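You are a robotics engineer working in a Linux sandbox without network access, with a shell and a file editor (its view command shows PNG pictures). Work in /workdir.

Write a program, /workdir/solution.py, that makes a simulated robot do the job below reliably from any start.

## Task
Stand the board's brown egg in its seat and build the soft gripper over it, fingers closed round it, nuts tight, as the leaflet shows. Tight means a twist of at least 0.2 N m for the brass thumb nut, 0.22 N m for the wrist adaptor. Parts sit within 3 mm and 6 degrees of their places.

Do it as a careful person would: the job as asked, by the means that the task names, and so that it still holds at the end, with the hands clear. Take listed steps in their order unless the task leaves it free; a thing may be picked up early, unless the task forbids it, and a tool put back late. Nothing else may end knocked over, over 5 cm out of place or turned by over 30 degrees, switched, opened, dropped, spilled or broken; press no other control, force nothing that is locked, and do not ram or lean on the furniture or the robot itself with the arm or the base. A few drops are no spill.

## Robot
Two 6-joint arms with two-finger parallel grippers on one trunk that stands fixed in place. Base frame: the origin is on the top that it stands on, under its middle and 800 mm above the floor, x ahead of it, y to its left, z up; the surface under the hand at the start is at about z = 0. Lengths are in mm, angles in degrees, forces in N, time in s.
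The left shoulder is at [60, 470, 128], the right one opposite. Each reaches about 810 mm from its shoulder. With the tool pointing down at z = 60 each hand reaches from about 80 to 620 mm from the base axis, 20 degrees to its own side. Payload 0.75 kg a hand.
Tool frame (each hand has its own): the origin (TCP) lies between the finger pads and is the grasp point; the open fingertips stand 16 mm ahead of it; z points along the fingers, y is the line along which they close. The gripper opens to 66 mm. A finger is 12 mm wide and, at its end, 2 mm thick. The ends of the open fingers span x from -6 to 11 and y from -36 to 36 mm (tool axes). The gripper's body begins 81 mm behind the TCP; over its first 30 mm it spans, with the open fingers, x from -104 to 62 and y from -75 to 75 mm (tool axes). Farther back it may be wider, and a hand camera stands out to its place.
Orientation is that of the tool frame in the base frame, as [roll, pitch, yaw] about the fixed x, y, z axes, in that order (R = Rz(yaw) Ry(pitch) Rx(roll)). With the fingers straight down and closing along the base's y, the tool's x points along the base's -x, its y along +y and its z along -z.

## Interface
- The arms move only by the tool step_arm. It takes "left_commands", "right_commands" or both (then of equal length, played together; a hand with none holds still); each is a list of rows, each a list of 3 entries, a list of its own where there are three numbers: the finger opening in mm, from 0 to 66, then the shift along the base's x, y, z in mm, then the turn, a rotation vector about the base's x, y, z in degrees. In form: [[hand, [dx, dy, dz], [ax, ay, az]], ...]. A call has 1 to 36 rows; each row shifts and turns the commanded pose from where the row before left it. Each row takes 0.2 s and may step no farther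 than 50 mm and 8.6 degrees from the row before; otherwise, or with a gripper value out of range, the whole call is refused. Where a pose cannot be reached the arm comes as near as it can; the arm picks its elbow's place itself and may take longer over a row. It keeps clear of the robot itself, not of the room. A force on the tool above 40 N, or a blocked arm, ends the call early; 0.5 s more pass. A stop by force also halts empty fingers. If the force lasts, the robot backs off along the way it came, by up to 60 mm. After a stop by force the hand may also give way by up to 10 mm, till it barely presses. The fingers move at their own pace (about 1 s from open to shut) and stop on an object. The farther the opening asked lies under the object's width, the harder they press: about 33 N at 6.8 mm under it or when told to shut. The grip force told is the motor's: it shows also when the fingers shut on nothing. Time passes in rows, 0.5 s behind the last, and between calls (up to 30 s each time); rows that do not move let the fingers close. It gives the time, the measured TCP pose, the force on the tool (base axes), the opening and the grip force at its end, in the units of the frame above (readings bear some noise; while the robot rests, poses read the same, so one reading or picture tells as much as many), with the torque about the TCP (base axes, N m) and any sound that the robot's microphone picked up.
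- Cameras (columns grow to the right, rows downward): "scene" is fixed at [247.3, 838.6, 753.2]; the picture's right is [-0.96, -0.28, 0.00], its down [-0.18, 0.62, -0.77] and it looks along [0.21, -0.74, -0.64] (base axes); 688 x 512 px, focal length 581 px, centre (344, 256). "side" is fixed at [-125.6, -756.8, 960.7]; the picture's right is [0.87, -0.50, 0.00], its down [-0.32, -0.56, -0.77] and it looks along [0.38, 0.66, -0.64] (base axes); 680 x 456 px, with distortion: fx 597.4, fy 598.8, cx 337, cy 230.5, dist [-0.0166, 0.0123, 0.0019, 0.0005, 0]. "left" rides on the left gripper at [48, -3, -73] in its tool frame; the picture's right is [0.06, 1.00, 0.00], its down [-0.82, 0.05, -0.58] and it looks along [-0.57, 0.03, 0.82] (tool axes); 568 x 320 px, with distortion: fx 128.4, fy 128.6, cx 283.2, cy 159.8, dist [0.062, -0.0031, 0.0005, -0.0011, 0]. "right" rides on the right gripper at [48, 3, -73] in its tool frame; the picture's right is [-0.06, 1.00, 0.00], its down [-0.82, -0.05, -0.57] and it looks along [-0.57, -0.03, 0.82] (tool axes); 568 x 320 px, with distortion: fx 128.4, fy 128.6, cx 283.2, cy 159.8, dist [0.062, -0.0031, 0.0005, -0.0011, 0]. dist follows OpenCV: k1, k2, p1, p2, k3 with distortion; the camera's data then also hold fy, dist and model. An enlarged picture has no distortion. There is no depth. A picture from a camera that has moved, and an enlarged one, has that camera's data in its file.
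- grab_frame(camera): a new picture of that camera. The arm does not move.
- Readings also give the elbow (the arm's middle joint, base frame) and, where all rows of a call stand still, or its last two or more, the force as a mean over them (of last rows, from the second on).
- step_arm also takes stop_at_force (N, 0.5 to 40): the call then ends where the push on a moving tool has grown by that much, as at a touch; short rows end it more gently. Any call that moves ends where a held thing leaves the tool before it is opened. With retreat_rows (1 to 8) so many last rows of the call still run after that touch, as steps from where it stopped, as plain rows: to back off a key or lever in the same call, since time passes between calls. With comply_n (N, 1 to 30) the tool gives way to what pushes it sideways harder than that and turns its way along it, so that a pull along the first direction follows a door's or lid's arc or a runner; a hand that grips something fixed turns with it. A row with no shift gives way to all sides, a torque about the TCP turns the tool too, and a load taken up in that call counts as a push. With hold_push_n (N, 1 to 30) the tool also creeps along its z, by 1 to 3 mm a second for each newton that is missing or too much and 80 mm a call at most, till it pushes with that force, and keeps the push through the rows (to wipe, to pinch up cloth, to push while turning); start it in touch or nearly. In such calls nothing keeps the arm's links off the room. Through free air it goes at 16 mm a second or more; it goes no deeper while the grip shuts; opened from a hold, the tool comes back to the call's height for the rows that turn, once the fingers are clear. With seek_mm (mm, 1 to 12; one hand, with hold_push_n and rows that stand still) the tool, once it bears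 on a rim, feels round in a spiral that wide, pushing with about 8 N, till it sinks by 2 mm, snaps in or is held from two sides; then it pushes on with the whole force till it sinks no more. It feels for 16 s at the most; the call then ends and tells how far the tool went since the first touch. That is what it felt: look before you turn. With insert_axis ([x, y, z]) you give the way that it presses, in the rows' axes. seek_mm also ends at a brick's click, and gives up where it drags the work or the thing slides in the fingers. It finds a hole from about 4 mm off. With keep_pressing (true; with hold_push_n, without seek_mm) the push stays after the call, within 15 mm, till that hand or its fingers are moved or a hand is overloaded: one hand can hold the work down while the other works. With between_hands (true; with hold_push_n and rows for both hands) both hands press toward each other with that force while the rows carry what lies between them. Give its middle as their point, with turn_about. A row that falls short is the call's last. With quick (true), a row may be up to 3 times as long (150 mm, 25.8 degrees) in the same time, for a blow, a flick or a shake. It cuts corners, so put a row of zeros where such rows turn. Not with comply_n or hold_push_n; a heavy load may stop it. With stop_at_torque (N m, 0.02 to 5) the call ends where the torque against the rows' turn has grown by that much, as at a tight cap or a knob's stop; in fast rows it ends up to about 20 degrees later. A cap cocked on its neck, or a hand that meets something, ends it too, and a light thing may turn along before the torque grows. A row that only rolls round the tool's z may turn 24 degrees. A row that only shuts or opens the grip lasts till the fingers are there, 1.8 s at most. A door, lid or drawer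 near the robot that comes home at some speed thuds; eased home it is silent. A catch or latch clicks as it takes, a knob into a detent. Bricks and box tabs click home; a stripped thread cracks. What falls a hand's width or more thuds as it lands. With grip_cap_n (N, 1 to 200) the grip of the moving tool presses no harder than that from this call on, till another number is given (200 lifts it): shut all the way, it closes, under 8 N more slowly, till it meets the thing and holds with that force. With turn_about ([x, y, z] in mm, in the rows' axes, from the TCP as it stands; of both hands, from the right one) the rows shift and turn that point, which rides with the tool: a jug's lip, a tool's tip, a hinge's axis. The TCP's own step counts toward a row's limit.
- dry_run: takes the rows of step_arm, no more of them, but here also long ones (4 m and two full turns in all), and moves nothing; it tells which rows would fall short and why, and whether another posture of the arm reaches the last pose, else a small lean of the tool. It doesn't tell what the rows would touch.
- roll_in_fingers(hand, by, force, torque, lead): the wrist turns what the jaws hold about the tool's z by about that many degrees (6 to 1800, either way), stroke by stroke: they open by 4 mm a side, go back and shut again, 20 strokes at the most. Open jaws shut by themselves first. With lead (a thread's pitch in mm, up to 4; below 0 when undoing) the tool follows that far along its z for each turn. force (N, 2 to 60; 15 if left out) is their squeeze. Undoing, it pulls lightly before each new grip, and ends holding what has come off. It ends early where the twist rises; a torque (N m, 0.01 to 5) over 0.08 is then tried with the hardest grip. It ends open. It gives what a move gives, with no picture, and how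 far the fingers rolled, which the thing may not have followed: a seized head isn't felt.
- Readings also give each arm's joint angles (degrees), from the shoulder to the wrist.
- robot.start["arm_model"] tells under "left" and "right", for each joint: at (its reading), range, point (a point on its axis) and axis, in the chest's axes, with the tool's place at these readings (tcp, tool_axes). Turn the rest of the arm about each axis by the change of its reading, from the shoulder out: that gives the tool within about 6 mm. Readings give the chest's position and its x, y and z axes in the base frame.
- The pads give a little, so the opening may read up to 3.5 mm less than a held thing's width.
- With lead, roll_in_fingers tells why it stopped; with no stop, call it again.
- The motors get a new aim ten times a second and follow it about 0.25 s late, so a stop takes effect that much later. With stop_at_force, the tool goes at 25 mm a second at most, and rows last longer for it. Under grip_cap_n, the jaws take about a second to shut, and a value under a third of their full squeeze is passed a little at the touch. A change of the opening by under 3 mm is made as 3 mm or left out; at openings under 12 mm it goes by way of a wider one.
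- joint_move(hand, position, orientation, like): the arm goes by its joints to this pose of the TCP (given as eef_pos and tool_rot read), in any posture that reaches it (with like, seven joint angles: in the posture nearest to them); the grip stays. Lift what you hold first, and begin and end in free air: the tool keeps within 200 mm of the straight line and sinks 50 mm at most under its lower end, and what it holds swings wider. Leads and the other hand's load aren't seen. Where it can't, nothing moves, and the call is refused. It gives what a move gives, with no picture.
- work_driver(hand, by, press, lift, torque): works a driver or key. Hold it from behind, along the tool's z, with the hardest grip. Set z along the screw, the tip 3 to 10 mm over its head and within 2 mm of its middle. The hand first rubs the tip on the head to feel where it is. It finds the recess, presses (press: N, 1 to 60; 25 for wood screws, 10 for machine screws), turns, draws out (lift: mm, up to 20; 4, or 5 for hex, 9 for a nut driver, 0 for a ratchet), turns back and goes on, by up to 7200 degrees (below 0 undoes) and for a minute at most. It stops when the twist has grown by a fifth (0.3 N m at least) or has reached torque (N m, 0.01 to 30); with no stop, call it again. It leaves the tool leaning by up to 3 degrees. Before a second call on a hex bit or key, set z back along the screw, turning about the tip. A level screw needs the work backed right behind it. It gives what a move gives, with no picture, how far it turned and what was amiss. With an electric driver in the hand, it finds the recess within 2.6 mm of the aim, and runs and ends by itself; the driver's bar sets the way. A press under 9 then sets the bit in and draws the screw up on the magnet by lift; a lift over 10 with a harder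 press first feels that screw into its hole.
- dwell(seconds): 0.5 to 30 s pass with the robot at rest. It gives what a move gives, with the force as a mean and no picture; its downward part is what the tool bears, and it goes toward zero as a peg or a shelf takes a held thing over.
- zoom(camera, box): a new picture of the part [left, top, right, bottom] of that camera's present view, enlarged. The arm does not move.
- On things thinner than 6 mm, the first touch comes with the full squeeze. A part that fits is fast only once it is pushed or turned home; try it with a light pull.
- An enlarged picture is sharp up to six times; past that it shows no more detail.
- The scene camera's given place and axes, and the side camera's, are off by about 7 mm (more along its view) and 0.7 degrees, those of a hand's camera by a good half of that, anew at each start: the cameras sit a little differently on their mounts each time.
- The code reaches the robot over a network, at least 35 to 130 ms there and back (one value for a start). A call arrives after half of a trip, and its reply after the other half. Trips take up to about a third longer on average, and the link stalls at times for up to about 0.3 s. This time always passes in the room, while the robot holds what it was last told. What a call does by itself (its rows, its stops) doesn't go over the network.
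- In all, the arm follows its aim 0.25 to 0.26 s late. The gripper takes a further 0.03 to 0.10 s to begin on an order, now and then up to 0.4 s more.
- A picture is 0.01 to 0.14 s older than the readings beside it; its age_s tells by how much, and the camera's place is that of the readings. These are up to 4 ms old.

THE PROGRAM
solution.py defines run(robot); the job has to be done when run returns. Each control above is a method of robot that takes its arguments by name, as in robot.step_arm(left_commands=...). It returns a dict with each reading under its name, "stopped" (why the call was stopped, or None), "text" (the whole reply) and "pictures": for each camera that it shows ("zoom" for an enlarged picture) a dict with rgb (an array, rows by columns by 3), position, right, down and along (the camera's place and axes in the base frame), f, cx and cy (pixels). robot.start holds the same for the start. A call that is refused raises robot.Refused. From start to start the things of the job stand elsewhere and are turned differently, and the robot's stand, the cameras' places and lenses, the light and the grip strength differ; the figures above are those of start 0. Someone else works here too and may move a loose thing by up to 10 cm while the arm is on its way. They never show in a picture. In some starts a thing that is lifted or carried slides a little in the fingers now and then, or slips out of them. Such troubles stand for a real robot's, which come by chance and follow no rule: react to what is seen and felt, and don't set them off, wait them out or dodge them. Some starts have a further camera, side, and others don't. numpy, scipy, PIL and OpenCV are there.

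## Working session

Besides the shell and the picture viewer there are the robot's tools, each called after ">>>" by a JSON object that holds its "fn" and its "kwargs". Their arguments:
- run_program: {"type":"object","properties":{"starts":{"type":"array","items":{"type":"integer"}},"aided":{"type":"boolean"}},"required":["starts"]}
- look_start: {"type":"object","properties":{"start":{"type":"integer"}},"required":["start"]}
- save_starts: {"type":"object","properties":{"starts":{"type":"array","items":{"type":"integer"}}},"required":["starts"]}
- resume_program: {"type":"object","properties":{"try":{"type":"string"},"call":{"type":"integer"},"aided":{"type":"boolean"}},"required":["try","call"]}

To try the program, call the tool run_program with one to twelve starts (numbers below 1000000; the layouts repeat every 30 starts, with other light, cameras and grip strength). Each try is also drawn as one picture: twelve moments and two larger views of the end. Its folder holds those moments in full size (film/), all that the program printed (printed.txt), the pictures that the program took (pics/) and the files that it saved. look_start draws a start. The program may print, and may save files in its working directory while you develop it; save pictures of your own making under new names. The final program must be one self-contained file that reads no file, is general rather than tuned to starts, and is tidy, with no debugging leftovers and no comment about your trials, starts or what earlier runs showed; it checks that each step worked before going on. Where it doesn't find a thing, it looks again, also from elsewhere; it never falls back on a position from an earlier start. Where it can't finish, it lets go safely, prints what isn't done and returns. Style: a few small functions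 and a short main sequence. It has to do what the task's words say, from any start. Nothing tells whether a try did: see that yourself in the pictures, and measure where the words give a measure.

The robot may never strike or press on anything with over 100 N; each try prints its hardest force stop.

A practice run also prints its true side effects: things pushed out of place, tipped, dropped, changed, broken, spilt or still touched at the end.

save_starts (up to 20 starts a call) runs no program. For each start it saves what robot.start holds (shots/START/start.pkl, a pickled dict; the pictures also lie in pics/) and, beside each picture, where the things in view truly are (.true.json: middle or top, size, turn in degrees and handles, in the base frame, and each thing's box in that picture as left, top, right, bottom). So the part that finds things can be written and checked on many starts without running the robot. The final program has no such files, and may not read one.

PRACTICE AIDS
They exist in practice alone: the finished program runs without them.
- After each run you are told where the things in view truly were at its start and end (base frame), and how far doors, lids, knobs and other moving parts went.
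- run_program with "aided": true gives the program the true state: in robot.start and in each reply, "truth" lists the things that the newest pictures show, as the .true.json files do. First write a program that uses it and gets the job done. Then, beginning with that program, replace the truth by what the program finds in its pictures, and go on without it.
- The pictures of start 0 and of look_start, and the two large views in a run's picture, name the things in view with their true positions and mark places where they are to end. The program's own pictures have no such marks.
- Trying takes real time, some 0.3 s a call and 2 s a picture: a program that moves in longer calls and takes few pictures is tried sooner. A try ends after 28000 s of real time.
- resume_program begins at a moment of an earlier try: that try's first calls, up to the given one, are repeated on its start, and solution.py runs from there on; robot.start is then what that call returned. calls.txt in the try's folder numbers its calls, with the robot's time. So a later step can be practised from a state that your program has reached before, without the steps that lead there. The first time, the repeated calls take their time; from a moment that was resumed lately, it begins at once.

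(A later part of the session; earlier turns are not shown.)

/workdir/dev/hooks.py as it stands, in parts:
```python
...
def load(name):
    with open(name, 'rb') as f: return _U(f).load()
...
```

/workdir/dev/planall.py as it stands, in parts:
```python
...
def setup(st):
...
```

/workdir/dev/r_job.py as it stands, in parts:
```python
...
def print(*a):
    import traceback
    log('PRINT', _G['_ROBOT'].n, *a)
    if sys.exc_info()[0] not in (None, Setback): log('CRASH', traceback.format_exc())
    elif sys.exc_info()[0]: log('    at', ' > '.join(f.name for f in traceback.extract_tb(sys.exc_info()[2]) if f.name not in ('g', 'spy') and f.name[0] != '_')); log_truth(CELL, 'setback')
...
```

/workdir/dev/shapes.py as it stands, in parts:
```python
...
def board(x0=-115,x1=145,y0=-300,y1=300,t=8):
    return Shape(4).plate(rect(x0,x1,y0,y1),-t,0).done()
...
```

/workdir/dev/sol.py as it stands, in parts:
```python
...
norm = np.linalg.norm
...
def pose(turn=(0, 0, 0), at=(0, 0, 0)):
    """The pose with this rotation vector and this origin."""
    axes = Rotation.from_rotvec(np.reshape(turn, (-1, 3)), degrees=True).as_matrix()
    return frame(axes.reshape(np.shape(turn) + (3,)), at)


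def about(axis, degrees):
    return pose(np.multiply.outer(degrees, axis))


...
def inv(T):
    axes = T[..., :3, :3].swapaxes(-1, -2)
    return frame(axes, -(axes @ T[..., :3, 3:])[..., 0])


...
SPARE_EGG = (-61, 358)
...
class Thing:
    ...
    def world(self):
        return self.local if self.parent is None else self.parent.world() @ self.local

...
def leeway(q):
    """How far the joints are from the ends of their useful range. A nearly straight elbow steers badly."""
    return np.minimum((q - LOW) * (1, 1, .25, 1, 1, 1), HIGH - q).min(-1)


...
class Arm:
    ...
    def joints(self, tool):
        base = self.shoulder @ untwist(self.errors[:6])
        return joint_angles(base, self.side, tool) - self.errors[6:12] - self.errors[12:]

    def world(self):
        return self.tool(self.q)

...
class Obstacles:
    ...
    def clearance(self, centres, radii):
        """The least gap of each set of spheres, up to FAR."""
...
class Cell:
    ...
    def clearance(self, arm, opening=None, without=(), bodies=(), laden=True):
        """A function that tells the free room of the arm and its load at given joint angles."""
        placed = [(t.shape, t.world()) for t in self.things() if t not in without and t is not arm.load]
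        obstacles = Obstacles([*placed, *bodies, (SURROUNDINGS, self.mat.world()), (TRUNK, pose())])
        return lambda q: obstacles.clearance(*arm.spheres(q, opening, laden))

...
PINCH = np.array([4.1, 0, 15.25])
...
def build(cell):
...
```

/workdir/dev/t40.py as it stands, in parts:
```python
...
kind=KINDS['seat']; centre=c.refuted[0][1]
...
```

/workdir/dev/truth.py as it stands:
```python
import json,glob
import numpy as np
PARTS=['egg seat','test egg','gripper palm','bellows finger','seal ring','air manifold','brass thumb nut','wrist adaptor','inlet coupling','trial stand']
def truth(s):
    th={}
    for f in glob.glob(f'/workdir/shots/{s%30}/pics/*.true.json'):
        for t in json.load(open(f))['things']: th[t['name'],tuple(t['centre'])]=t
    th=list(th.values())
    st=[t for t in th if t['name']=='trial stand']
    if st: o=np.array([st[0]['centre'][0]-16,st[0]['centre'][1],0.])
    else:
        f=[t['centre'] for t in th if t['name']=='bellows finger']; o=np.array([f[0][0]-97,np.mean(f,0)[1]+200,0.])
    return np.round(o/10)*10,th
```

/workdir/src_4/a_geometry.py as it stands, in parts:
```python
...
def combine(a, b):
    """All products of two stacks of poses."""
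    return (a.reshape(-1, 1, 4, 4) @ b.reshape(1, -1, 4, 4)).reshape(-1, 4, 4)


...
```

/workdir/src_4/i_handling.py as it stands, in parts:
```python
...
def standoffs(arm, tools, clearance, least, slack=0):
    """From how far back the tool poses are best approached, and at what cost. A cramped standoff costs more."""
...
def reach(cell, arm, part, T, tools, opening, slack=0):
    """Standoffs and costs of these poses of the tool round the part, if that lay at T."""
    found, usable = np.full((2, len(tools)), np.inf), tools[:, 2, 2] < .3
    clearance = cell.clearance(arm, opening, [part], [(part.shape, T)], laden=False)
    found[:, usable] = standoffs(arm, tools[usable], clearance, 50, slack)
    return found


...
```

View /workdir/runs/047_start119/film.png

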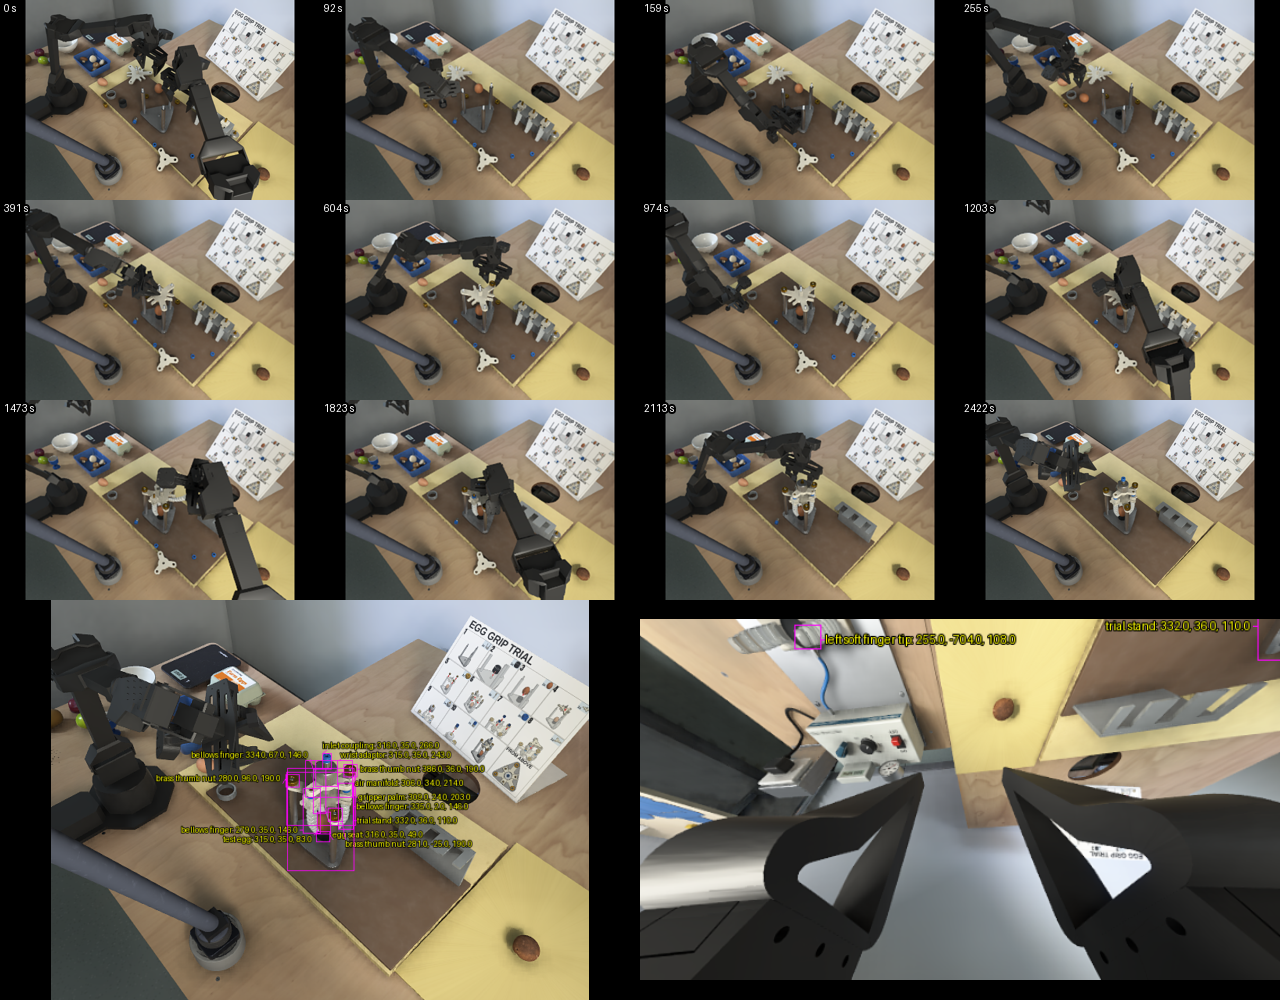

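```bash
cd /workdir; cat src/d_belief.py; python3 - <<'E'
import json
d=json.load(open('shots/0/pics/000_scene.true.json')) if __import__('os').path.exists('shots/0/pics/000_scene.true.json') else None
print(type(d))
if d:
    th=d['things'] if isinstance(d,dict) else d
    print([k for k in d] if isinstance(d,dict) else '')
    for t in th:
        if 'egg' in t['name'] or 'finger' in t['name']: print(t)
E
```

```text
# ------------------------------------------------------------------------------------------------ belief

class Thing:
    """Something rigid, placed in the frame of its parent, or in the base frame."""

    def __init__(self, shape, local, parent=None, sway=np.zeros(6)):
        self.shape, self.local, self.parent, self.sway, self.span = shape, local, parent, sway, slice(0)

    def drift(self, scale):
        """The doubt that a push of this size adds."""
        return spread(np.minimum(np.multiply(scale, self.sway), (60, 60, 1, 1, 1, 15)))

    def world(self):
        return self.local if self.parent is None else self.parent.world() @ self.local

    def slope(self):
        return np.eye(6)

    def nudge(self, step):
        self.local = self.local @ untwist(step)


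class Belief:
    """A Kalman filter over the errors of all things, arms and cameras."""

    def __init__(self):
        self.nodes, self.cov = [], np.zeros((0, 0))

    def reset(self, node, doubt):
        """Takes a node in, or forgets what was learnt about its errors."""
        if node not in self.nodes:
            self.nodes.append(node)
            node.span = slice(len(self.cov), len(self.cov) + len(doubt))
            self.cov = np.pad(self.cov, (0, len(doubt)))
        self.cov[node.span] = self.cov[:, node.span] = 0
        return self.loosen(node, doubt)

    def loosen(self, node, doubt):
        self.cov[node.span, node.span] += doubt
        return node

    def jolt(self, thing, scale=1):
        """Allows for a thing, and for all that it stands on, having been pushed."""
        while isinstance(thing, Thing):
            thing = self.loosen(thing, thing.drift(scale)).parent

    def slope(self, thing, other):
        """How the pose of a thing, seen from another, depends on all the errors."""
        slope, back = np.zeros((6, len(self.cov))), inv(thing.world())
        for node, sign in ((thing, 1), (other, -1)):
            while node is not None:
                slope[:, node.span] += sign * adjoint(back @ node.world()) @ node.slope()
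                node = node.parent
        return slope

    def doubt(self, thing, other):
        slope = self.slope(thing, other)
        return slope @ self.cov @ slope.T

    def learn(self, thing, camera, fit):
        """Takes in a fit that started from the present belief. No fit counts as exact."""
        slope, doubt = self.slope(thing, camera), self.doubt(thing, camera)
        eye = (inv(thing.world()) @ camera.world())[:3, 3]
        floor = np.linalg.inv(np.eye(6) + fit.info @ thing.shape.vagueness(eye))
        pull = floor @ (fit.info @ fit.step + np.linalg.solve(doubt + 1e-8 * np.eye(6), fit.step))
        gain = self.cov @ slope.T @ np.linalg.inv(np.eye(6) + floor @ fit.info @ doubt)
        self.cov = self.cov - gain @ floor @ fit.info @ slope @ self.cov
        self.cov = (self.cov + self.cov.T) / 2
        for node in self.nodes:
            node.nudge(gain[node.span] @ pull)

    def adopt(self, thing, parent):
        """From now on the thing moves with this parent."""
        slope = self.slope(thing, parent)
        rows = slope @ self.cov
        self.cov[thing.span], self.cov[:, thing.span] = rows, rows.T
        self.cov[thing.span, thing.span] = rows @ slope.T
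        thing.local, thing.parent = inv(np.eye(4) if parent is None else parent.world()) @ thing.world(), parent


def loose(where, shift, turn):
    """The covariance of a pose that may shift, and may turn about a point or in a frame."""
    carry = adjoint(where if np.ndim(where) == 2 else pose(at=where))
    return carry @ spread(np.broadcast_to(shift, 3), np.broadcast_to(turn, 3)) @ carry.T


<class 'dict'>
['time_s', 'things']
{'name': 'egg seat', 'centre': [219.0, 205.0, 18.0], 'size': [36.0, 36.0, 28.0], 'yaw': 95.0, 'tilt': 83, 'foot_top_z': [-7.0, 43.0], 'box': [458, 364, 477, 388]}
{'name': 'test egg', 'centre': [342.0, 362.0, 51.0], 'size': [43.0, 43.0, 57.0], 'yaw': 94.0, 'tilt': 0, 'foot_top_z': [23.0, 80.0], 'box': [354, 409, 385, 444]}
{'name': 'bellows finger', 'centre': [457.0, -44.0, 109.0], 'size': [29.0, 28.0, 142.0], 'yaw': 0.0, 'tilt': 0, 'foot_top_z': [38.0, 180.0], 'box': [355, 186, 371, 250]}
{'name': 'bellows finger', 'centre': [457.0, -100.0, 109.0], 'size': [29.0, 28.0, 142.0], 'yaw': 0.0, 'tilt': 0, 'foot_top_z': [38.0, 180.0], 'box': [363, 171, 377, 234]}
{'name': 'bellows finger', 'centre': [457.0, -156.0, 109.0], 'size': [29.0, 28.0, 142.0], 'yaw': 0.0, 'tilt': 0, 'foot_top_z': [38.0, 180.0], 'box': [370, 166, 384, 218]}
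```

```bash
cd /workdir/dev; cat planall.py; cat sum.sh; cat mock.py | head -80
```

```text
"""python3 planall.py starts : planning only, with true places."""
import sys, pickle, time
from sol import *
from truth import truth
np.set_printoptions(suppress=True, linewidth=190, precision=0)
class Fake:
    def __init__(s, start): s.start = start
NAMES = {'egg seat': 'seat', 'test egg': 'egg', 'gripper palm': 'palm', 'seal ring': 'ring', 'air manifold': 'manifold', 'brass thumb nut': 'nut', 'wrist adaptor': 'adaptor', 'inlet coupling': 'coupling'}
def true_pose(kind, t):
    pts = kind.shape.points
    return pose(at=np.array(t['centre'], float)) @ about(Z, t['yaw']) @ about(Y, t.get('tilt', 0)) @ pose(at=-(pts.min(0) + pts.max(0)) / 2)
def setup(st):
    o, things = truth(st)
    c = Cell(Fake(pickle.load(open('/workdir/shots/%d/start.pkl' % st, 'rb'))))
    c.board.local = pose(at=o + 23 * Z)
    for t in (c.board, c.stand, c.mat, c.station): c.belief.reset(t, spread(1, 1, 1, .1, .1, .1))
    for slot in RACK_SLOTS: Part(c, KINDS['finger'], c.board.world() @ pose(at=(*slot, 122)))
    for t in things:
        if t['name'] in NAMES: kind = KINDS[NAMES[t['name']]]; Part(c, kind, true_pose(kind, t))
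    return c
def where(c, p): return '%s tilt %.0f' % (move(inv(c.board.world()), p.centre()), angle(p.world()[:3, 2], Z))
def hard(c, parts, site, name, out):
    opts = []
    for pains, (enough, more) in enumerate(zip((16, 19, 35, np.inf), zip(*[plans(c, p, site) for p in parts]))):
        opts += [(*m, pains) for m in more]; b = min(opts, key=lambda o: o[0])
        if b[0] < enough: break
    cost, arm, grip, stop, p, pains = b; t = '%s %.0f p%d%s' % (name, cost, pains, '' if stop is site else 'D')
    if np.isfinite(cost):
        T = p.world() @ grip; op = opening_for(c, arm, p, T); back = reach(c, arm, p, p.world(), T[None], op, 1)[0, 0]
        arm.width = op; c.other(arm).q = PARKED; q = arm.joints(backed(T, back)); sp = c.airspace(arm)
        path = escape(arm, q, sp, (9, -99), c.chance); rooms = sp(path)[:, 0]; arm.q = PARKED
        cen, rad = arm.spheres(arm.joints(T)[None], op); keep = np.r_[hand_spheres(round(op))[:, 2] < -20, [True] * 6]
        hi = Obstacles([(t.shape, t.world()) for t in c.things() if t is not p]).clearance(cen[:, keep], rad[keep])[0]
        if hi < 12 or cost > 26: t += ' %s %s skew%.0f lean%.0f q3 %.0f op%d back%d hi%.1f esc%d min%.1f route %s' % (where(c, p), arm.name[0], np.degrees(grip[2, 1]), angle(T[:3, 2], -Z), q[2], op, back, hi, len(path) - 1, rooms.min(), find_route(arm, path[-1], sp, c.chance) is not None)
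    else: t += where(c, p)
    out.append(t); return cost, p
if __name__ == '__main__':
  import sol
  for st in map(int, sys.argv[1:]):
    c = setup(st); out = []
    def fit(cell, name, base, way, *a, **k):
        site = Site(base, way); parts = [p for p in c.parts if p.kind.name == name and not p.placed]
        if not parts: out.append('no ' + name); return base
        best = min([(next(plans(c, p, site))[0], p) for p in parts], key=lambda o: o[0])
        if best[0] >= 16:
            best = hard(c, parts, site, name, out)
        p = best[1]; p.parent, p.local, p.placed = base, way[-1], True
        return p
    sol.fit = fit; sol.build(c)
    print(st, '; '.join(out), flush=True)
for d in /workdir/runs/$1*; do echo "== $(basename $d)"; grep -E "^(FIT|PRINT|FAILED|ENDED|TIME|CRASH|   STOP)" $d/log.txt | sed 's/Once more: //; s/^FIT //; s/^PRINT/!/' | cut -c1-110 | tr '\n' ';'; echo; grep CHECKPOINT $d/log.txt | tail -1; done
"""python3 mock.py START : runs /workdir/solution.py's logic against a perfect robot, with vision stubbed."""
import sys, os, pickle, json
st = int(sys.argv[1]); os.makedirs('/tmp/mock%d' % st, exist_ok=True); os.chdir('/tmp/mock%d' % st)
if os.path.exists('log.txt'): os.remove('log.txt')
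sys.path.insert(0, '/workdir/dev')
exec(open('/workdir/solution.py').read())
from truth import truth
class Mock:
    class Refused(Exception): pass
    def __init__(s):
        s.start = pickle.load(open('/workdir/shots/%d/start.pkl' % (st % 30), 'rb')); s.r = {k: v for k, v in s.start.items() if k != 'pictures'}; s.turned = 0; s.cmd = {}
    def sag(s, arm, q):
        _, fore, tool = links(arm.shoulder, arm.side, q + .01 * np.eye(7, 6, -1)); h = .05 * fore[..., 2, 3] + .145 * move(tool, -96 * Z)[..., 2]
        return (h[1:] - h[0]) / .01 / STIFFNESS
    def step_arm(s, **k):
        name = 'left' if 'left_commands' in k else 'right'; rows = k[name + '_commands']; arm = [a for a in CELL.arms if a.name == name][0]
        assert 1 <= len(rows) <= 36; json.dumps(k)
        lim = 3 if k.get('quick') else 1
        T = s.cmd.setdefault(name, links(arm.shoulder, arm.side, arm.q + s.sag(arm, arm.q))[2]); r = s.r = dict(s.r, stopped=None, text='')
        for o, d, a in rows:
            assert 0 <= o <= 66 and norm(d) <= 50 * lim and norm(a) <= 8.6 * lim, (o, d, a)
            T[:3, 3] += d; T[:3, :3] = pose(a)[:3, :3] @ T[:3, :3]
            if 'stop_at_torque' in k: s.turned += norm(a)
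        r['time'] += .2 * len(rows) + .6; r[name + '_wrist_torque'] = [0, 0, .4 * (s.turned > 2200)]; r[name + '_wrist_force'] = [0, 0, 0]
        if 'stop_at_torque' in k and s.turned > 2200: r['stopped'] = 'torque'
        if 'hold_push_n' in k and arm.load is not None:
            ax = np.array(k['insert_axis']); T[:3, 3] += ax * ((GOAL - arm.load.world())[:3, 3] @ ax - 6 * (arm.load.kind.name in ('nut', 'adaptor'))); s.turned = 0
        q = joint_angles(arm.shoulder, arm.side, T); P = links(arm.shoulder, arm.side, q - s.sag(arm, q))[2]
        if o < 1:
            near = arm.load or min(CELL.parts, key=lambda p: norm(p.centre() - move(arm.world(), PINCH))); o = near.kind.girth(inv(near.world()) @ arm.world()) - 1
        r[name + '_grip_width'] = o; r[name + '_eef_pos'] = P[:3, 3]; r[name + '_tool_rot'] = Rotation.from_matrix(P[:3, :3]).as_euler('xyz', degrees=True)
        return r
    def zoom(s, **k): s.r = dict(s.r, time=s.r['time'] + .3); return s.r
def snap(s, camera, centre=None, radius=None):
    if centre is not None: camera.box(centre, radius)
    s.robot.zoom(); import copy
    return s.stamp(copy.copy(camera.first), camera)
Cell.snap = snap; Cell.observe = lambda *a, **k: True; endwise = lambda *a: 99; Cell.sample_board = lambda *a: None
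FRICTION = FRICTION * 1e-3
NAMES = {'egg seat': 'seat', 'test egg': 'egg', 'gripper palm': 'palm', 'seal ring': 'ring', 'air manifold': 'manifold', 'brass thumb nut': 'nut', 'wrist adaptor': 'adaptor', 'inlet coupling': 'coupling'}
o, things = truth(st)
def find_station(s):
    s.board.local = pose(at=o + 23 * Z)
    for t in (s.board, s.stand, s.mat, s.station): s.belief.reset(t, spread(1, 1, 1, .1, .1, .1))
Cell.find_station = find_station
def true_pose(kind, t):
    return about(Z, t['yaw'])[:3, :3], t
def true_pose(kind, t):
    tilt = t.get('tilt', 0)
    R = about(Z, t['yaw']) @ about(Y, tilt)
    pts = kind.shape.points
    return pose(at=np.array(t['centre'], float)) @ R @ pose(at=-(pts.min(0) + pts.max(0)) / 2)
def search(cell, views, spots):
    if len(cell.parts) > 3: return
    for t in things:
        if t['name'] in NAMES:
            kind = KINDS[NAMES[t['name']]]; Part(cell, kind, true_pose(kind, t))
def confirm(cell, part):
    views = []
    for _ in range(2): views.append(cell.examine(part.centre(), part.kind.shape.radius + 18, views, [part]))
    part.sure = True
SKIP = sys.argv[2].split(',') if len(sys.argv) > 2 else (); LIMIT = 9999; TRIES = 2
def save(*a): pass
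run(Mock())
```

```bash
cd /workdir/dev; export OMP_NUM_THREADS=1; cat > eggfin.py <<'E'
from planall import *
import sol
def final(st, upto=99):
    c = setup(st); n=[0]
    def fit(cell, name, base, way, *a, **k):
        parts = [p for p in c.parts if p.kind.name == name and not p.placed]
        n[0]+=1
        if n[0]>upto: return base
        if name=='egg': parts=[e for e in parts if norm((inv(c.board.world())@e.world())[:2,3]-SPARE_EGG)>35]
        if not parts: return base
        p = parts[0]; p.parent, p.local, p.placed = base, way[-1], True
        return p
    sol.fit = fit; sol.build(c); return c
if __name__=='__main__':
  for st in map(int, sys.argv[2:]):
    c = final(st, int(sys.argv[1])); egg=[p for p in c.parts if p.kind.name=='egg' and p.placed][0]
    out=[]
    for arm in c.arms:
        best=[]
        for h in (28,34,40):
          for depth in (0,3):
            P=[(y,l) for y in range(0,360,5) for l in list(range(-90,-29,5))+list(range(30,91,5))]
            G=np.array([about(Z,y)@pose((0,180-l,0),h*Z)@pose(at=depth*Z-PINCH) for y,l in P])
            q=arm.joints(egg.world()@G); ok=leeway(q)>1
            room=np.full(len(G),-99.); room[ok]=c.clearance(arm,48,[egg])(q[ok])
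            k=room.argmax(); best.append((round(room[k],1),h,depth,P[k], int((room>1).sum())))
        out.append(max(best))
    print(st, c.board.local[:2,3], out, flush=True)
E
python3 eggfin.py 99 0 1 2 3 6 8 10 13; python3 eggfin.py 6 0 1 2 3 6 8 10 13
```

```text
0 [360. 100.] [(np.float64(2.2), 40, 0, (0, 80), 22), (np.float64(2.2), 40, 0, (0, 80), 14)]
1 [360.   0.] [(np.float64(2.2), 40, 0, (0, 80), 22), (np.float64(2.2), 40, 0, (0, 80), 14)]
2 [360. -50.] [(np.float64(2.2), 40, 0, (0, 80), 22), (np.float64(2.2), 40, 0, (0, 80), 14)]
3 [310.   0.] [(np.float64(2.2), 40, 0, (0, 80), 21), (np.float64(2.2), 40, 0, (0, 80), 13)]
6 [360.  50.] [(np.float64(2.2), 40, 0, (0, 80), 22), (np.float64(2.2), 40, 0, (0, 80), 14)]
8 [310.  50.] [(np.float64(2.2), 40, 0, (0, 80), 22), (np.float64(2.2), 40, 0, (0, 80), 14)]
10 [310. 100.] [(np.float64(2.2), 40, 0, (0, 80), 22), (np.float64(2.2), 40, 0, (0, 80), 14)]
13 [360. 250.] [(np.float64(2.2), 40, 0, (0, 80), 22), (np.float64(-6.1), 40, 0, (80, 90), 0)]
0 [360. 100.] [(np.float64(10.5), 40, 0, (295, 80), 57), (np.float64(10.5), 40, 0, (55, 80), 38)]
1 [360.   0.] [(np.float64(8.2), 40, 0, (0, 90), 47), (np.float64(8.2), 40, 0, (0, 90), 35)]
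2 [360. -50.] [(np.float64(8.2), 40, 0, (240, 90), 49), (np.float64(8.2), 40, 0, (0, 90), 37)]
3 [310.   0.] [(np.float64(8.2), 40, 0, (240, 90), 43), (np.float64(7.5), 40, 0, (0, 85), 30)]
6 [360.  50.] [(np.float64(8.2), 40, 0, (240, 90), 50), (np.float64(8.2), 40, 0, (0, 90), 36)]
8 [310.  50.] [(np.float64(8.2), 40, 0, (240, 90), 50), (np.float64(10.5), 40, 0, (55, 80), 37)]
10 [310. 100.] [(np.float64(8.2), 40, 0, (240, 90), 48), (np.float64(10.5), 40, 0, (55, 80), 33)]
13 [360. 250.] [(np.float64(11.4), 40, 0, (60, 80), 80), (np.float64(10.5), 40, 0, (55, 80), 12)]
```

```bash
cd /workdir; sed -n 1,148p src/b_shapes.py | grep -n "vagueness" ; sed -n '/def vagueness/,/^$/p' src/b_shapes.py; sed -n '/^class Ovoid/,/^$/p' src/b_shapes.py; sed -n '/^Fit/,$p' src/c_vision.py; grep -n "^def \|^[A-Z].* = " src/a_geometry.py; cat /tmp/ed.py
```

```text
85:    def vagueness(self, eye):
138:    def vagueness(self, eye):
    def vagueness(self, eye):
        """The covariance that is left in even the best fit of a picture."""
        return loose(self.middle, .1, 12 / self.radius)

    def vagueness(self, eye):
        return loose(pose(np.degrees(np.arctan2(eye[1], eye[0])) * Z, self.middle), .1, (1.5, 40, 40))

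class Ovoid(Shape):
    """One smooth body of revolution. Its contour tells how it leans to the sides, but no other turn."""

Fit = namedtuple('Fit', 'pose step info score seen')

# Middle and spread of the logarithms of brightness, red over green and green over blue, next to the board's.
TINTS = {'blue': ((-.3, -.85, -.7), (2.5, .55, .55)), 'brass': ((-.4, .1, 1), (2, .4, .6)),
         'shell': ((.15, .2, .2), (1, .12, .18)), 'black': ((-1.4, -.18, -.18), (1.05, .14, .16)),
         'white': ((.85, -.16, -.11), (.6, .08, .1)), 'metal': ((.4, -.18, -.15), (.9, .1, .13))}


class View:
    """A picture, with the pose that its camera had and the shapes that stood about."""

    def __init__(self, picture):
        self.rgb, self.dist = picture['rgb'], picture.get('dist')
        self.focal = np.array([picture['f'], picture.get('fy', picture['f'])])
        self.centre = np.array([picture['cx'], picture['cy']]) - .5
        self.size = np.array(self.rgb.shape[1::-1])
        self.image = cv2.GaussianBlur(np.sqrt(self.rgb.astype(np.float32) + 4) * 16, (0, 0), .8)
        u, _, vt = np.linalg.svd(np.array([picture[k] for k in ('right', 'down', 'along')]).T)
        self.told = frame(u @ vt, picture['position'])
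        self.pose, self.blockers, self.maps = self.told, [], {}

    def project(self, points):
        """The pixels of points in the camera's frame."""
        flat = points[..., :2] / np.maximum(points[..., 2:], 1e-3)
        if self.dist is not None:
            k1, k2, p1, p2, k3 = self.dist
            r2, a, b = np.minimum((flat ** 2).sum(-1, keepdims=True), 9), flat[..., :1], flat[..., 1:]
            flat = flat * (1 + k1 * r2 + k2 * r2 ** 2 + k3 * r2 ** 3) + np.concatenate(
                [2 * p1 * a * b + p2 * (r2 + 2 * a * a), p1 * (r2 + 2 * b * b) + 2 * p2 * a * b], -1)
        return flat * self.focal + self.centre

    def pixel(self, points):
        return self.project(move(inv(self.pose), points))

    def ray(self, pixel):
        """The direction in which a pixel of an enlarged picture looks."""
        return self.pose[:3, :3] @ unit(np.r_[(pixel - self.centre) / self.focal, 1])

    def inside(self, pixels, margin=2):
        return ((pixels > margin) & (pixels < self.size - 1 - margin)).all(-1)

    def marks(self, shape, T, owner=None, blocked=True):
        """Where the edges of a shape at pose T would show."""
        eye, local = self.pose[:3, 3], inv(self.pose) @ T
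        points, normals, lengths = shape.outline(move(inv(T), eye))
        seen = move(local, points)
        keep = np.flatnonzero(self.inside(self.project(seen)) & (seen[:, 2] > 15))
        for other, body, place in self.blockers:
            if blocked and other is not owner:
                probes = move(inv(place) @ T, points[keep] + .4 * normals[keep])
                origin = move(inv(place), eye)
                keep = keep[~body.hides(probes + .6 * unit(origin - probes), origin)]
        seen, outward = seen[keep], normals[keep] @ local[:3, :3].T
        pixels = self.project(seen)
        tangent = (self.project(seen + .05 * np.cross(outward, unit(seen))) - pixels) / .05
        across = unit(tangent[:, ::-1] * (1, -1))
        gain = ((self.project(seen + .05 * outward) - pixels) / .05 * across).sum(1)
        weights = np.minimum(lengths[keep] * norm(tangent, axis=1), 4) / 4
        return Marks(points[keep], normals[keep], weights, pixels, across * np.sign(gain)[:, None], abs(gain))

    def shows(self, points, owner=None):
        """Which of the points are in the picture, and not hidden."""
        seen = self.inside(self.pixel(points)) & (move(inv(self.pose), points)[:, 2] > 15)
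        for other, body, place in self.blockers:
            if other is not owner:
                seen[seen] = ~body.hides(move(inv(place), points[seen]), move(inv(place), self.pose[:3, 3]))
        return seen

    def peaks(self, marks, reach):
        """Offsets and strengths of the four best picture edges across each mark."""
        steps = np.arange(-reach - 1, reach + 1.01, .5)
        grid = marks.pixels[:, None] + steps[:, None] * marks.across[:, None]
        sideways = marks.across[:, None, ::-1] * (-1.5, 1.5)
        profile = sum(cv2.remap(self.image, (grid + k * sideways).astype(np.float32), None, cv2.INTER_LINEAR,
                                borderMode=cv2.BORDER_REPLICATE) for k in (-1, 0, 1)) / 3
        slope = norm(profile[:, 2:] - profile[:, :-2], axis=2)
        a, b, c = slope[:, :-2], slope[:, 1:-1], slope[:, 2:]
        peak = (b > a) & (b >= c)
        offsets = steps[2:-2] + peak * .25 * (a - c) / np.minimum(a - 2 * b + c, -1e-6)
        strengths = peak * (b * b / (b * b + 49)) ** 1.5
        best = np.argsort(-strengths / (1 + (steps[2:-2] / reach) ** 2), axis=1)[:, :4]
        return np.take_along_axis(offsets, best, 1), np.take_along_axis(strengths, best, 1)

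    def edge_maps(self, shrink):
        """The strength of the edges in eight directions, in a shrunken copy of the picture."""
        if shrink not in self.maps:
            image = cv2.resize(self.image, None, fx=1 / shrink, fy=1 / shrink, interpolation=cv2.INTER_AREA)
            gx, gy = (cv2.Sobel(image, -1, *d, scale=1 / 8) for d in ((1, 0), (0, 1)))
            xx, yy, xy = (gx * gx).sum(2), (gy * gy).sum(2), (gx * gy).sum(2)
            maps = []
            for a in np.arange(8, dtype=np.float32) * np.pi / 8:
                power = xx * np.cos(a) ** 2 + yy * np.sin(a) ** 2 + xy * np.sin(2 * a)
                edge = cv2.GaussianBlur((power / (xx + yy + 1e-6)) ** 3 * power / (power + 25), (0, 0), .8)
                maps.append(edge - .7 * cv2.blur(edge, (11, 11)))
            self.maps[shrink] = np.array(maps)
        return self.maps[shrink]

    def support(self, pixels, across, shrink):
        """The edge strength at these pixels, across these directions."""
        maps = self.edge_maps(shrink)
        u, v = np.moveaxis(((pixels + .5) / shrink).astype(int), -1, 0)
        way = np.round(np.arctan2(across[..., 1], across[..., 0]) / np.pi * 8).astype(int) % 8
        return maps[way, v.clip(0, maps.shape[1] - 1), u.clip(0, maps.shape[2] - 1)] * self.inside(pixels)

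    def tint(self, name):
        """How well each pixel has this tint."""
        if name not in self.maps:
            logs = np.log((cv2.blur(self.rgb, (3, 3)) + 6.) / (self.camera.board_colour() + 6), dtype=np.float32)
            features = np.dstack([logs.mean(2), logs[..., :2] - logs[..., 1:]])
            middle, width = np.float32(TINTS[name])
            self.maps[name] = np.exp(-np.square(np.square((features - middle) / width)).sum(2))
        return self.maps[name]

    def paint(self, shape, T):
        """A picture that numbers the tints which a shape at pose T would show."""
        labels = np.full(self.rgb.shape[:2], 255, np.uint8)
        for k in np.argsort(-norm(move(T, shape.balls[:, :3]) - self.pose[:3, 3], axis=1)):
            corners = move(inv(self.pose) @ T, shape.corners[k])
            if shape.tints[k] and corners[:, 2].min() > 5:
                outline = cv2.convexHull(self.project(corners).round().astype(np.int32))
                cv2.fillConvexPoly(labels, outline, list(TINTS).index(shape.tints[k]))
        return labels

    def likeness(self, shape, T):
        """The share of a shape's picture that has the tints it should have."""
        labels = self.paint(shape, T)
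        shares = [self.tint(name)[labels == k] for k, name in enumerate(TINTS) if name in shape.tints]
        return sum(share.sum() for share in shares) / (sum(map(len, shares)) + 1)

    def patches(self, name, centres, radius):
        """How much more of a tint there is on balls of this radius than round them, known things aside."""
        alike = [k for k, other in enumerate(TINTS) if other == name or {name, other} == {'white', 'metal'}]
        known = np.any([np.isin(self.paint(shape, T), alike) for _, shape, T in self.blockers], 0)
        table = cv2.integral(self.tint(name) * (1 - cv2.dilate(known.astype(np.uint8), np.ones((5, 5)))))
        seen, sums = move(inv(self.pose), centres), []
        for size in (.7, 1.1, 1.9):
            half = size * radius * self.focal / np.maximum(seen[:, 2:], 30)
            (u0, v0), (u1, v1) = [(self.project(seen) + 1 + k * half).astype(int).clip(0, self.size).T for k in (-1, 1)]
            sums.append((table[v1, u1] - table[v0, u1] - table[v1, u0] + table[v0, u0], (u1 - u0) * (v1 - v0)))
        inner, outer = sums[0], np.subtract(sums[2], sums[1])
        return inner[0] / np.maximum(inner[1], 1) - .4 * outer[0] / np.maximum(outer[1], 1)

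    def slide(self, marks, reach):
        """The shift of up to reach pixels that lays the marks on the picture's edges, and how well."""
        shrink = int(np.clip(np.ceil(reach / 12), 1, 4))
        steps = np.arange(-(reach // shrink), reach // shrink + 1) * shrink
        shifts = np.stack(np.meshgrid(steps, steps), -1).reshape(-1, 2)
        few = slice(None, None, len(marks.weights) // 200 + 1)
        weights = marks.weights[few]
        scores = self.support(marks.pixels[few] + shifts[:, None], marks.across[few], shrink) @ weights
        scores *= (1 - .15 * (shifts ** 2).sum(1) / reach ** 2) / weights.sum()
        return shifts[scores.argmax()], scores.max()


def attraction(offsets, strengths, expected, sigma):
    """How far the nearby edges draw each mark, and how sure it is that there is one."""
    weights = strengths * np.exp(-.5 * ((offsets - expected[:, None]) / sigma) ** 2)
    total = weights.sum(1)
    return (weights * offsets).sum(1) / np.maximum(total, 1e-9) - expected, total / (total + .12)


def sensitivity(marks):
    """Pixels that each mark moves across its edge for a twist of the shape."""
    return np.c_[marks.normals, np.radians(np.cross(marks.points, marks.normals))] * marks.gain[:, None]


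def refine(shape, start, doubt, views, owner=None, widths=(4, 2, 1), guess=None, slack=0.01):
    """Fits a shape to the edges in the views. Its pose is start, with the covariance doubt.

    Each view may also be off by a shift of about slack (mm), and may show the shape a little too fat or too big.
    """
    size = 6 + 4 * len(views)
    x, prior = np.zeros(size), np.zeros((size, size))
    x[:6], prior[:6, :6] = 0 if guess is None else guess, np.linalg.inv(doubt + 1e-8 * np.eye(6))
    prior[6:, 6:] = np.linalg.inv(spread(*[(slack, slack, .12, .25 / shape.radius)] * len(views)))
    for width in widths:
        rows = []
        for i, view in enumerate(views):
            marks = view.marks(shape, start @ untwist(x[:6]), owner)
            if len(marks.weights) > 5:
                slope, own = np.zeros((len(marks.weights), size)), slice(6 + 4 * i, 10 + 4 * i)
                outward = ((marks.pixels - marks.pixels.mean(0)) * marks.across).sum(1)
                slope[:, :6] = sensitivity(marks)
                slope[:, own] = np.c_[marks.across * marks.gain[:, None], marks.gain + 2, outward]
                marks = marks._replace(pixels=marks.pixels + marks.across * (slope[:, own] @ x[own])[:, None])
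                rows.append((slope, marks.weights, *view.peaks(marks, int(2.5 * width + 1))))
        if not rows:
            return Fit(start, np.zeros(6), np.zeros((6, 6)), 0, 0)
        slope, weights, offsets, strengths = map(np.concatenate, zip(*rows))
        step = np.zeros(size)
        for k in range(8):
            sigma = width * (1 - .05 * k)
            pull, sure = attraction(offsets, strengths, slope @ step, sigma)
            weighted = slope.T * weights * sure / max(sigma, 1) ** 2
            info = weighted @ slope + prior
            step += np.linalg.solve(info, weighted @ pull - prior @ (x + step)) * (1.5 if 0 < k < 6 else 1)
        x += step
    sure = attraction(offsets, strengths, slope @ step, 1)[1]
    info = info[:6, :6] - info[:6, 6:] @ np.linalg.solve(info[6:, 6:], info[6:, :6]) - prior[:6, :6]
    return Fit(start @ untwist(x[:6]), x[:6], info, weights @ sure / weights.sum(), weights.sum())


def track(shape, start, doubt, view, owner=None):
    """Fits a shape in one view, searching as widely as the doubt about its pose calls for."""
    marks = view.marks(shape, start, owner)
    if len(marks.weights) < 6:
        return Fit(start, np.zeros(6), np.zeros((6, 6)), 0, 0)
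    slope = sensitivity(marks)
    blur = np.sqrt(np.average(((slope @ doubt) * slope).sum(1), weights=marks.weights))
    widths = [w for w in (4, 2.5) if w < 1.5 * blur] + [1.6, 1]
    draws = np.random.default_rng(0).multivariate_normal(np.zeros(6), doubt, 12 * (blur > 4), 'ignore')
    guesses = []
    for guess in np.r_[np.zeros((1, 6)), draws, -draws][:25 * (blur > 2)]:
        marks = view.marks(shape, start @ untwist(guess), owner)
        if len(marks.weights) > 5:
            slope = sensitivity(marks)
            shift, score = view.slide(marks, int(min(3.5 * blur, 60)))
            gain = doubt @ (slope.T * marks.weights)
            guesses.append((score, guess + np.linalg.solve(gain @ slope + np.eye(6), gain @ marks.across @ shift)))
    guesses = [None] + [guess for _, guess in sorted(guesses, key=lambda g: -g[0])[:3]]
    fits = [refine(shape, start, doubt, [view], owner, widths, guess) for guess in guesses]
    return max(fits, key=lambda fit: fit.score - .003 * surprise(fit, doubt))


def identify(shape, poses, centre, views, owner=None):
    """Tries a shape in all these poses about a point. Gives the weight of the evidence, and the best fit."""
    guesses = []
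    for T in pose(at=centre) @ poses:
        info, pull, total = .02 * np.eye(3), np.zeros(3), 0
        for view in views:
            marks, axes = view.marks(shape, T, owner, blocked=False), view.pose[:3, :2]
            if len(marks.weights) > 5:
                scale = view.focal[0] / norm(view.pose[:3, 3] - centre)
                shift, score = view.slide(marks, int(min(5 + shape.radius / 6, 19) * scale) + 1)
                info, pull = info + axes @ axes.T, pull + axes @ shift / scale
                total += score * marks.weights.sum() ** .5
        guesses.append((total, pose(at=np.linalg.solve(info, pull)) @ T))
    found = []
    for _, T in sorted(guesses, key=lambda guess: -guess[0])[:6]:
        widths = [w for w in (8, 6, 4) if w < (1.2 + shape.radius / 12) * scale_of(views, centre)] + [2.5, 1.5, 1]
        fit = refine(shape, T, loose(shape.middle, 4, 15), views, owner, widths, slack=1.5)
        likeness = np.mean([view.likeness(shape, fit.pose) for view in views])
        found.append(((fit.score + .5 * likeness - .7) * fit.seen ** .5, fit, likeness))
    return max(found, key=lambda item: item[0])


def scale_of(views, point):
    """The pixels to a millimetre at a point."""
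    return np.mean([view.focal[0] / norm(view.pose[:3, 3] - point) for view in views])


def surprise(fit, doubt):
    return fit.step @ np.linalg.solve(doubt + 1e-6 * np.eye(6), fit.step)


18:X, Y, Z = np.eye(3)
28:def unit(v):
32:def angle(a, b):
36:def frame(axes, at):
42:def pose(turn=(0, 0, 0), at=(0, 0, 0)):
48:def about(axis, degrees):
52:def along(axis, distance):
56:def inv(T):
61:def move(T, points):
67:def twist(T):
73:def untwist(six):
77:def adjoint(T):
83:def swing(a, b):
88:def pivot(point, T):
93:def spread(*sigmas):
97:def combine(a, b):
102:def directions(count):
108:def arc(radius, first=0, last=330, at=(0, 0), step=30):
113:def turned(outline, degrees):
117:def thrice(outline):
121:def rect(x0, x1, y0, y1):
125:def grid(area, step, z=0):
131:def within(area, points):
import re
def sub(f, a, b, n=1):
    s = open('/workdir/src/' + f.replace('.py', '') + '.py').read()
    assert s.count(a) >= 1, (f, a)
    assert n != 1 or s.count(a) == 1, (f, a, s.count(a))
    open('/workdir/src/' + f.replace('.py', '') + '.py', 'w').write(s.replace(a, b))
def fn(f, name, new, indent=''):
    """Replaces a whole def."""
    s = open('/workdir/src/' + f.replace('.py', '') + '.py').read()
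    m = re.search(r'^%sdef %s\(.*?(?=^\n%s(?:%s\S|\Z)|^\n\n\S|\n*\Z)' % (indent, name, '' if indent else '\n', indent), s, re.S | re.M)
    assert m, (f, name)
    tail = s[m.end():]
    new = new.strip('\n') + ('\n' if tail.strip() else '') if new.strip() else ''
    if not new: tail = tail[1 if indent else 2:]
    open('/workdir/src/' + f.replace('.py', '') + '.py', 'w').write(s[:m.start()] + new + tail)
```

```bash
cd /workdir/dev; export OMP_NUM_THREADS=1; cat > eggcage.py <<'E'
from eggfin import *
def cradles(opening, leans, yaws):
    touch = (-np.sqrt(18.5 ** 2 - (opening / 2) ** 2), 0, 41)
    corners = np.array([pose(at=(-9, 0, -15.25)), about(Z,180) @ pose(at=(.8, 0, -15.25))])
    return combine(combine(about(Z, yaws), pose(at=touch) @ about(Y, 180. - leans)), corners)
leans=np.arange(55,96,5); yaws=np.arange(0,360,5)
for st in map(int, sys.argv[2:]):
    c = final(st, int(sys.argv[1])); egg=[p for p in c.parts if p.kind.name=='egg' and p.placed][0]
    print(st, c.board.local[:2,3])
    for op in (12, 20, 28, 35):
      out=[]
      for arm in c.arms:
        G=egg.world()@cradles(op,leans,yaws); t=time.time()
        back,cost=reach(c,arm,egg,egg.world(),G,op) if 0 else standoffs(arm,G,c.clearance(arm,op,[egg]),50)
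        q=arm.joints(G); room=np.full(len(G),-9.); ok=leeway(q)>1; room[ok]=c.clearance(arm,op,[egg])(q[ok])
        room=room.reshape(len(yaws),-1); cost=cost.reshape(len(yaws),-1)
        for b in range(0,360,60):
            sel=[i for i,y in enumerate(yaws) if abs((y+180-b+180)%360-180)<=30]
            r=room[sel]; i,k=np.unravel_index(r.argmax(),r.shape)
            if r.max()>1: out.append('%s%d:%.0f(l%d%s c%.0f)'%(arm.name[0],(yaws[sel[i]]+180)%360,r.max(),leans[k//2],'du'[k%2],min(cost[sel].min(),99)))
      print('   ',op,' '.join(out))
E
python3 eggcage.py 99 0 2 3 13; python3 eggcage.py 4 2 13
```

```text
0 [360. 100.]
    12 l120:1(l70d c13)
    20 l120:2(l70d c12)
    28 l60:5(l70u c3) l180:5(l60d c3) r180:5(l60d c12) r300:5(l60d c13)
    35 l60:9(l65d c2) l180:9(l65d c2) r180:9(l65d c12) r300:8(l60d c12)
2 [360. -50.]
    12 
    20 
    28 l60:5(l70u c3) l180:5(l60d c12) r180:5(l60d c3) r300:5(l60d c12)
    35 l60:9(l65d c2) l180:9(l65d c11) r180:9(l65d c3) r300:8(l60d c12)
3 [310.   0.]
    12 
    20 
    28 l60:5(l90d c3) l180:5(l60d c11) r180:5(l60d c11) r300:5(l60d c12)
    35 l60:9(l65d c2) l180:9(l65d c11) r180:9(l65d c11) r300:8(l60d c12)
13 [360. 250.]
    12 l120:2(l75d c13) l240:2(l75d c13) r240:2(l80d c14)
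    20 l120:2(l80d c12) l240:2(l85d c11) r240:2(l85d c12)
    28 l60:5(l65u c3) l180:5(l60d c3)
    35 l60:9(l65d c3) l180:9(l65d c3)
2 [360. -50.]
    12 l60:25(l80d c1) l180:25(l80d c1) r180:25(l80d c1) r280:7(l95d c99)
    20 l60:25(l85d c1) l180:25(l85d c1) r180:25(l85d c1) r240:3(l65d c12) r290:7(l55d c99)
    28 l60:21(l85d c1) l115:2(l70d c13) l180:21(l85d c1) r180:21(l85d c1) r245:3(l75d c12) r295:5(l55d c12)
    35 l60:16(l90d c1) l125:3(l70d c13) l180:16(l90d c1) r180:16(l90d c1) r245:6(l75d c12) r295:3(l55d c13)
13 [360. 250.]
    12 l60:25(l80d c1) l120:2(l75d c13) l180:24(l75d c1) l240:2(l75d c13) r240:2(l80d c14) r275:1(l75d c99)
    20 l60:25(l85d c1) l120:6(l80d c12) l180:24(l75d c1) l240:6(l80d c11) r240:6(l80d c12)
    28 l60:21(l85d c1) l120:10(l80d c5) l180:20(l75u c1) l240:10(l85d c11) r240:10(l85d c4)
    35 l60:16(l90d c1) l120:11(l80d c4) l180:14(l80d c1) l240:12(l85d c11) r240:12(l85d c4)
```

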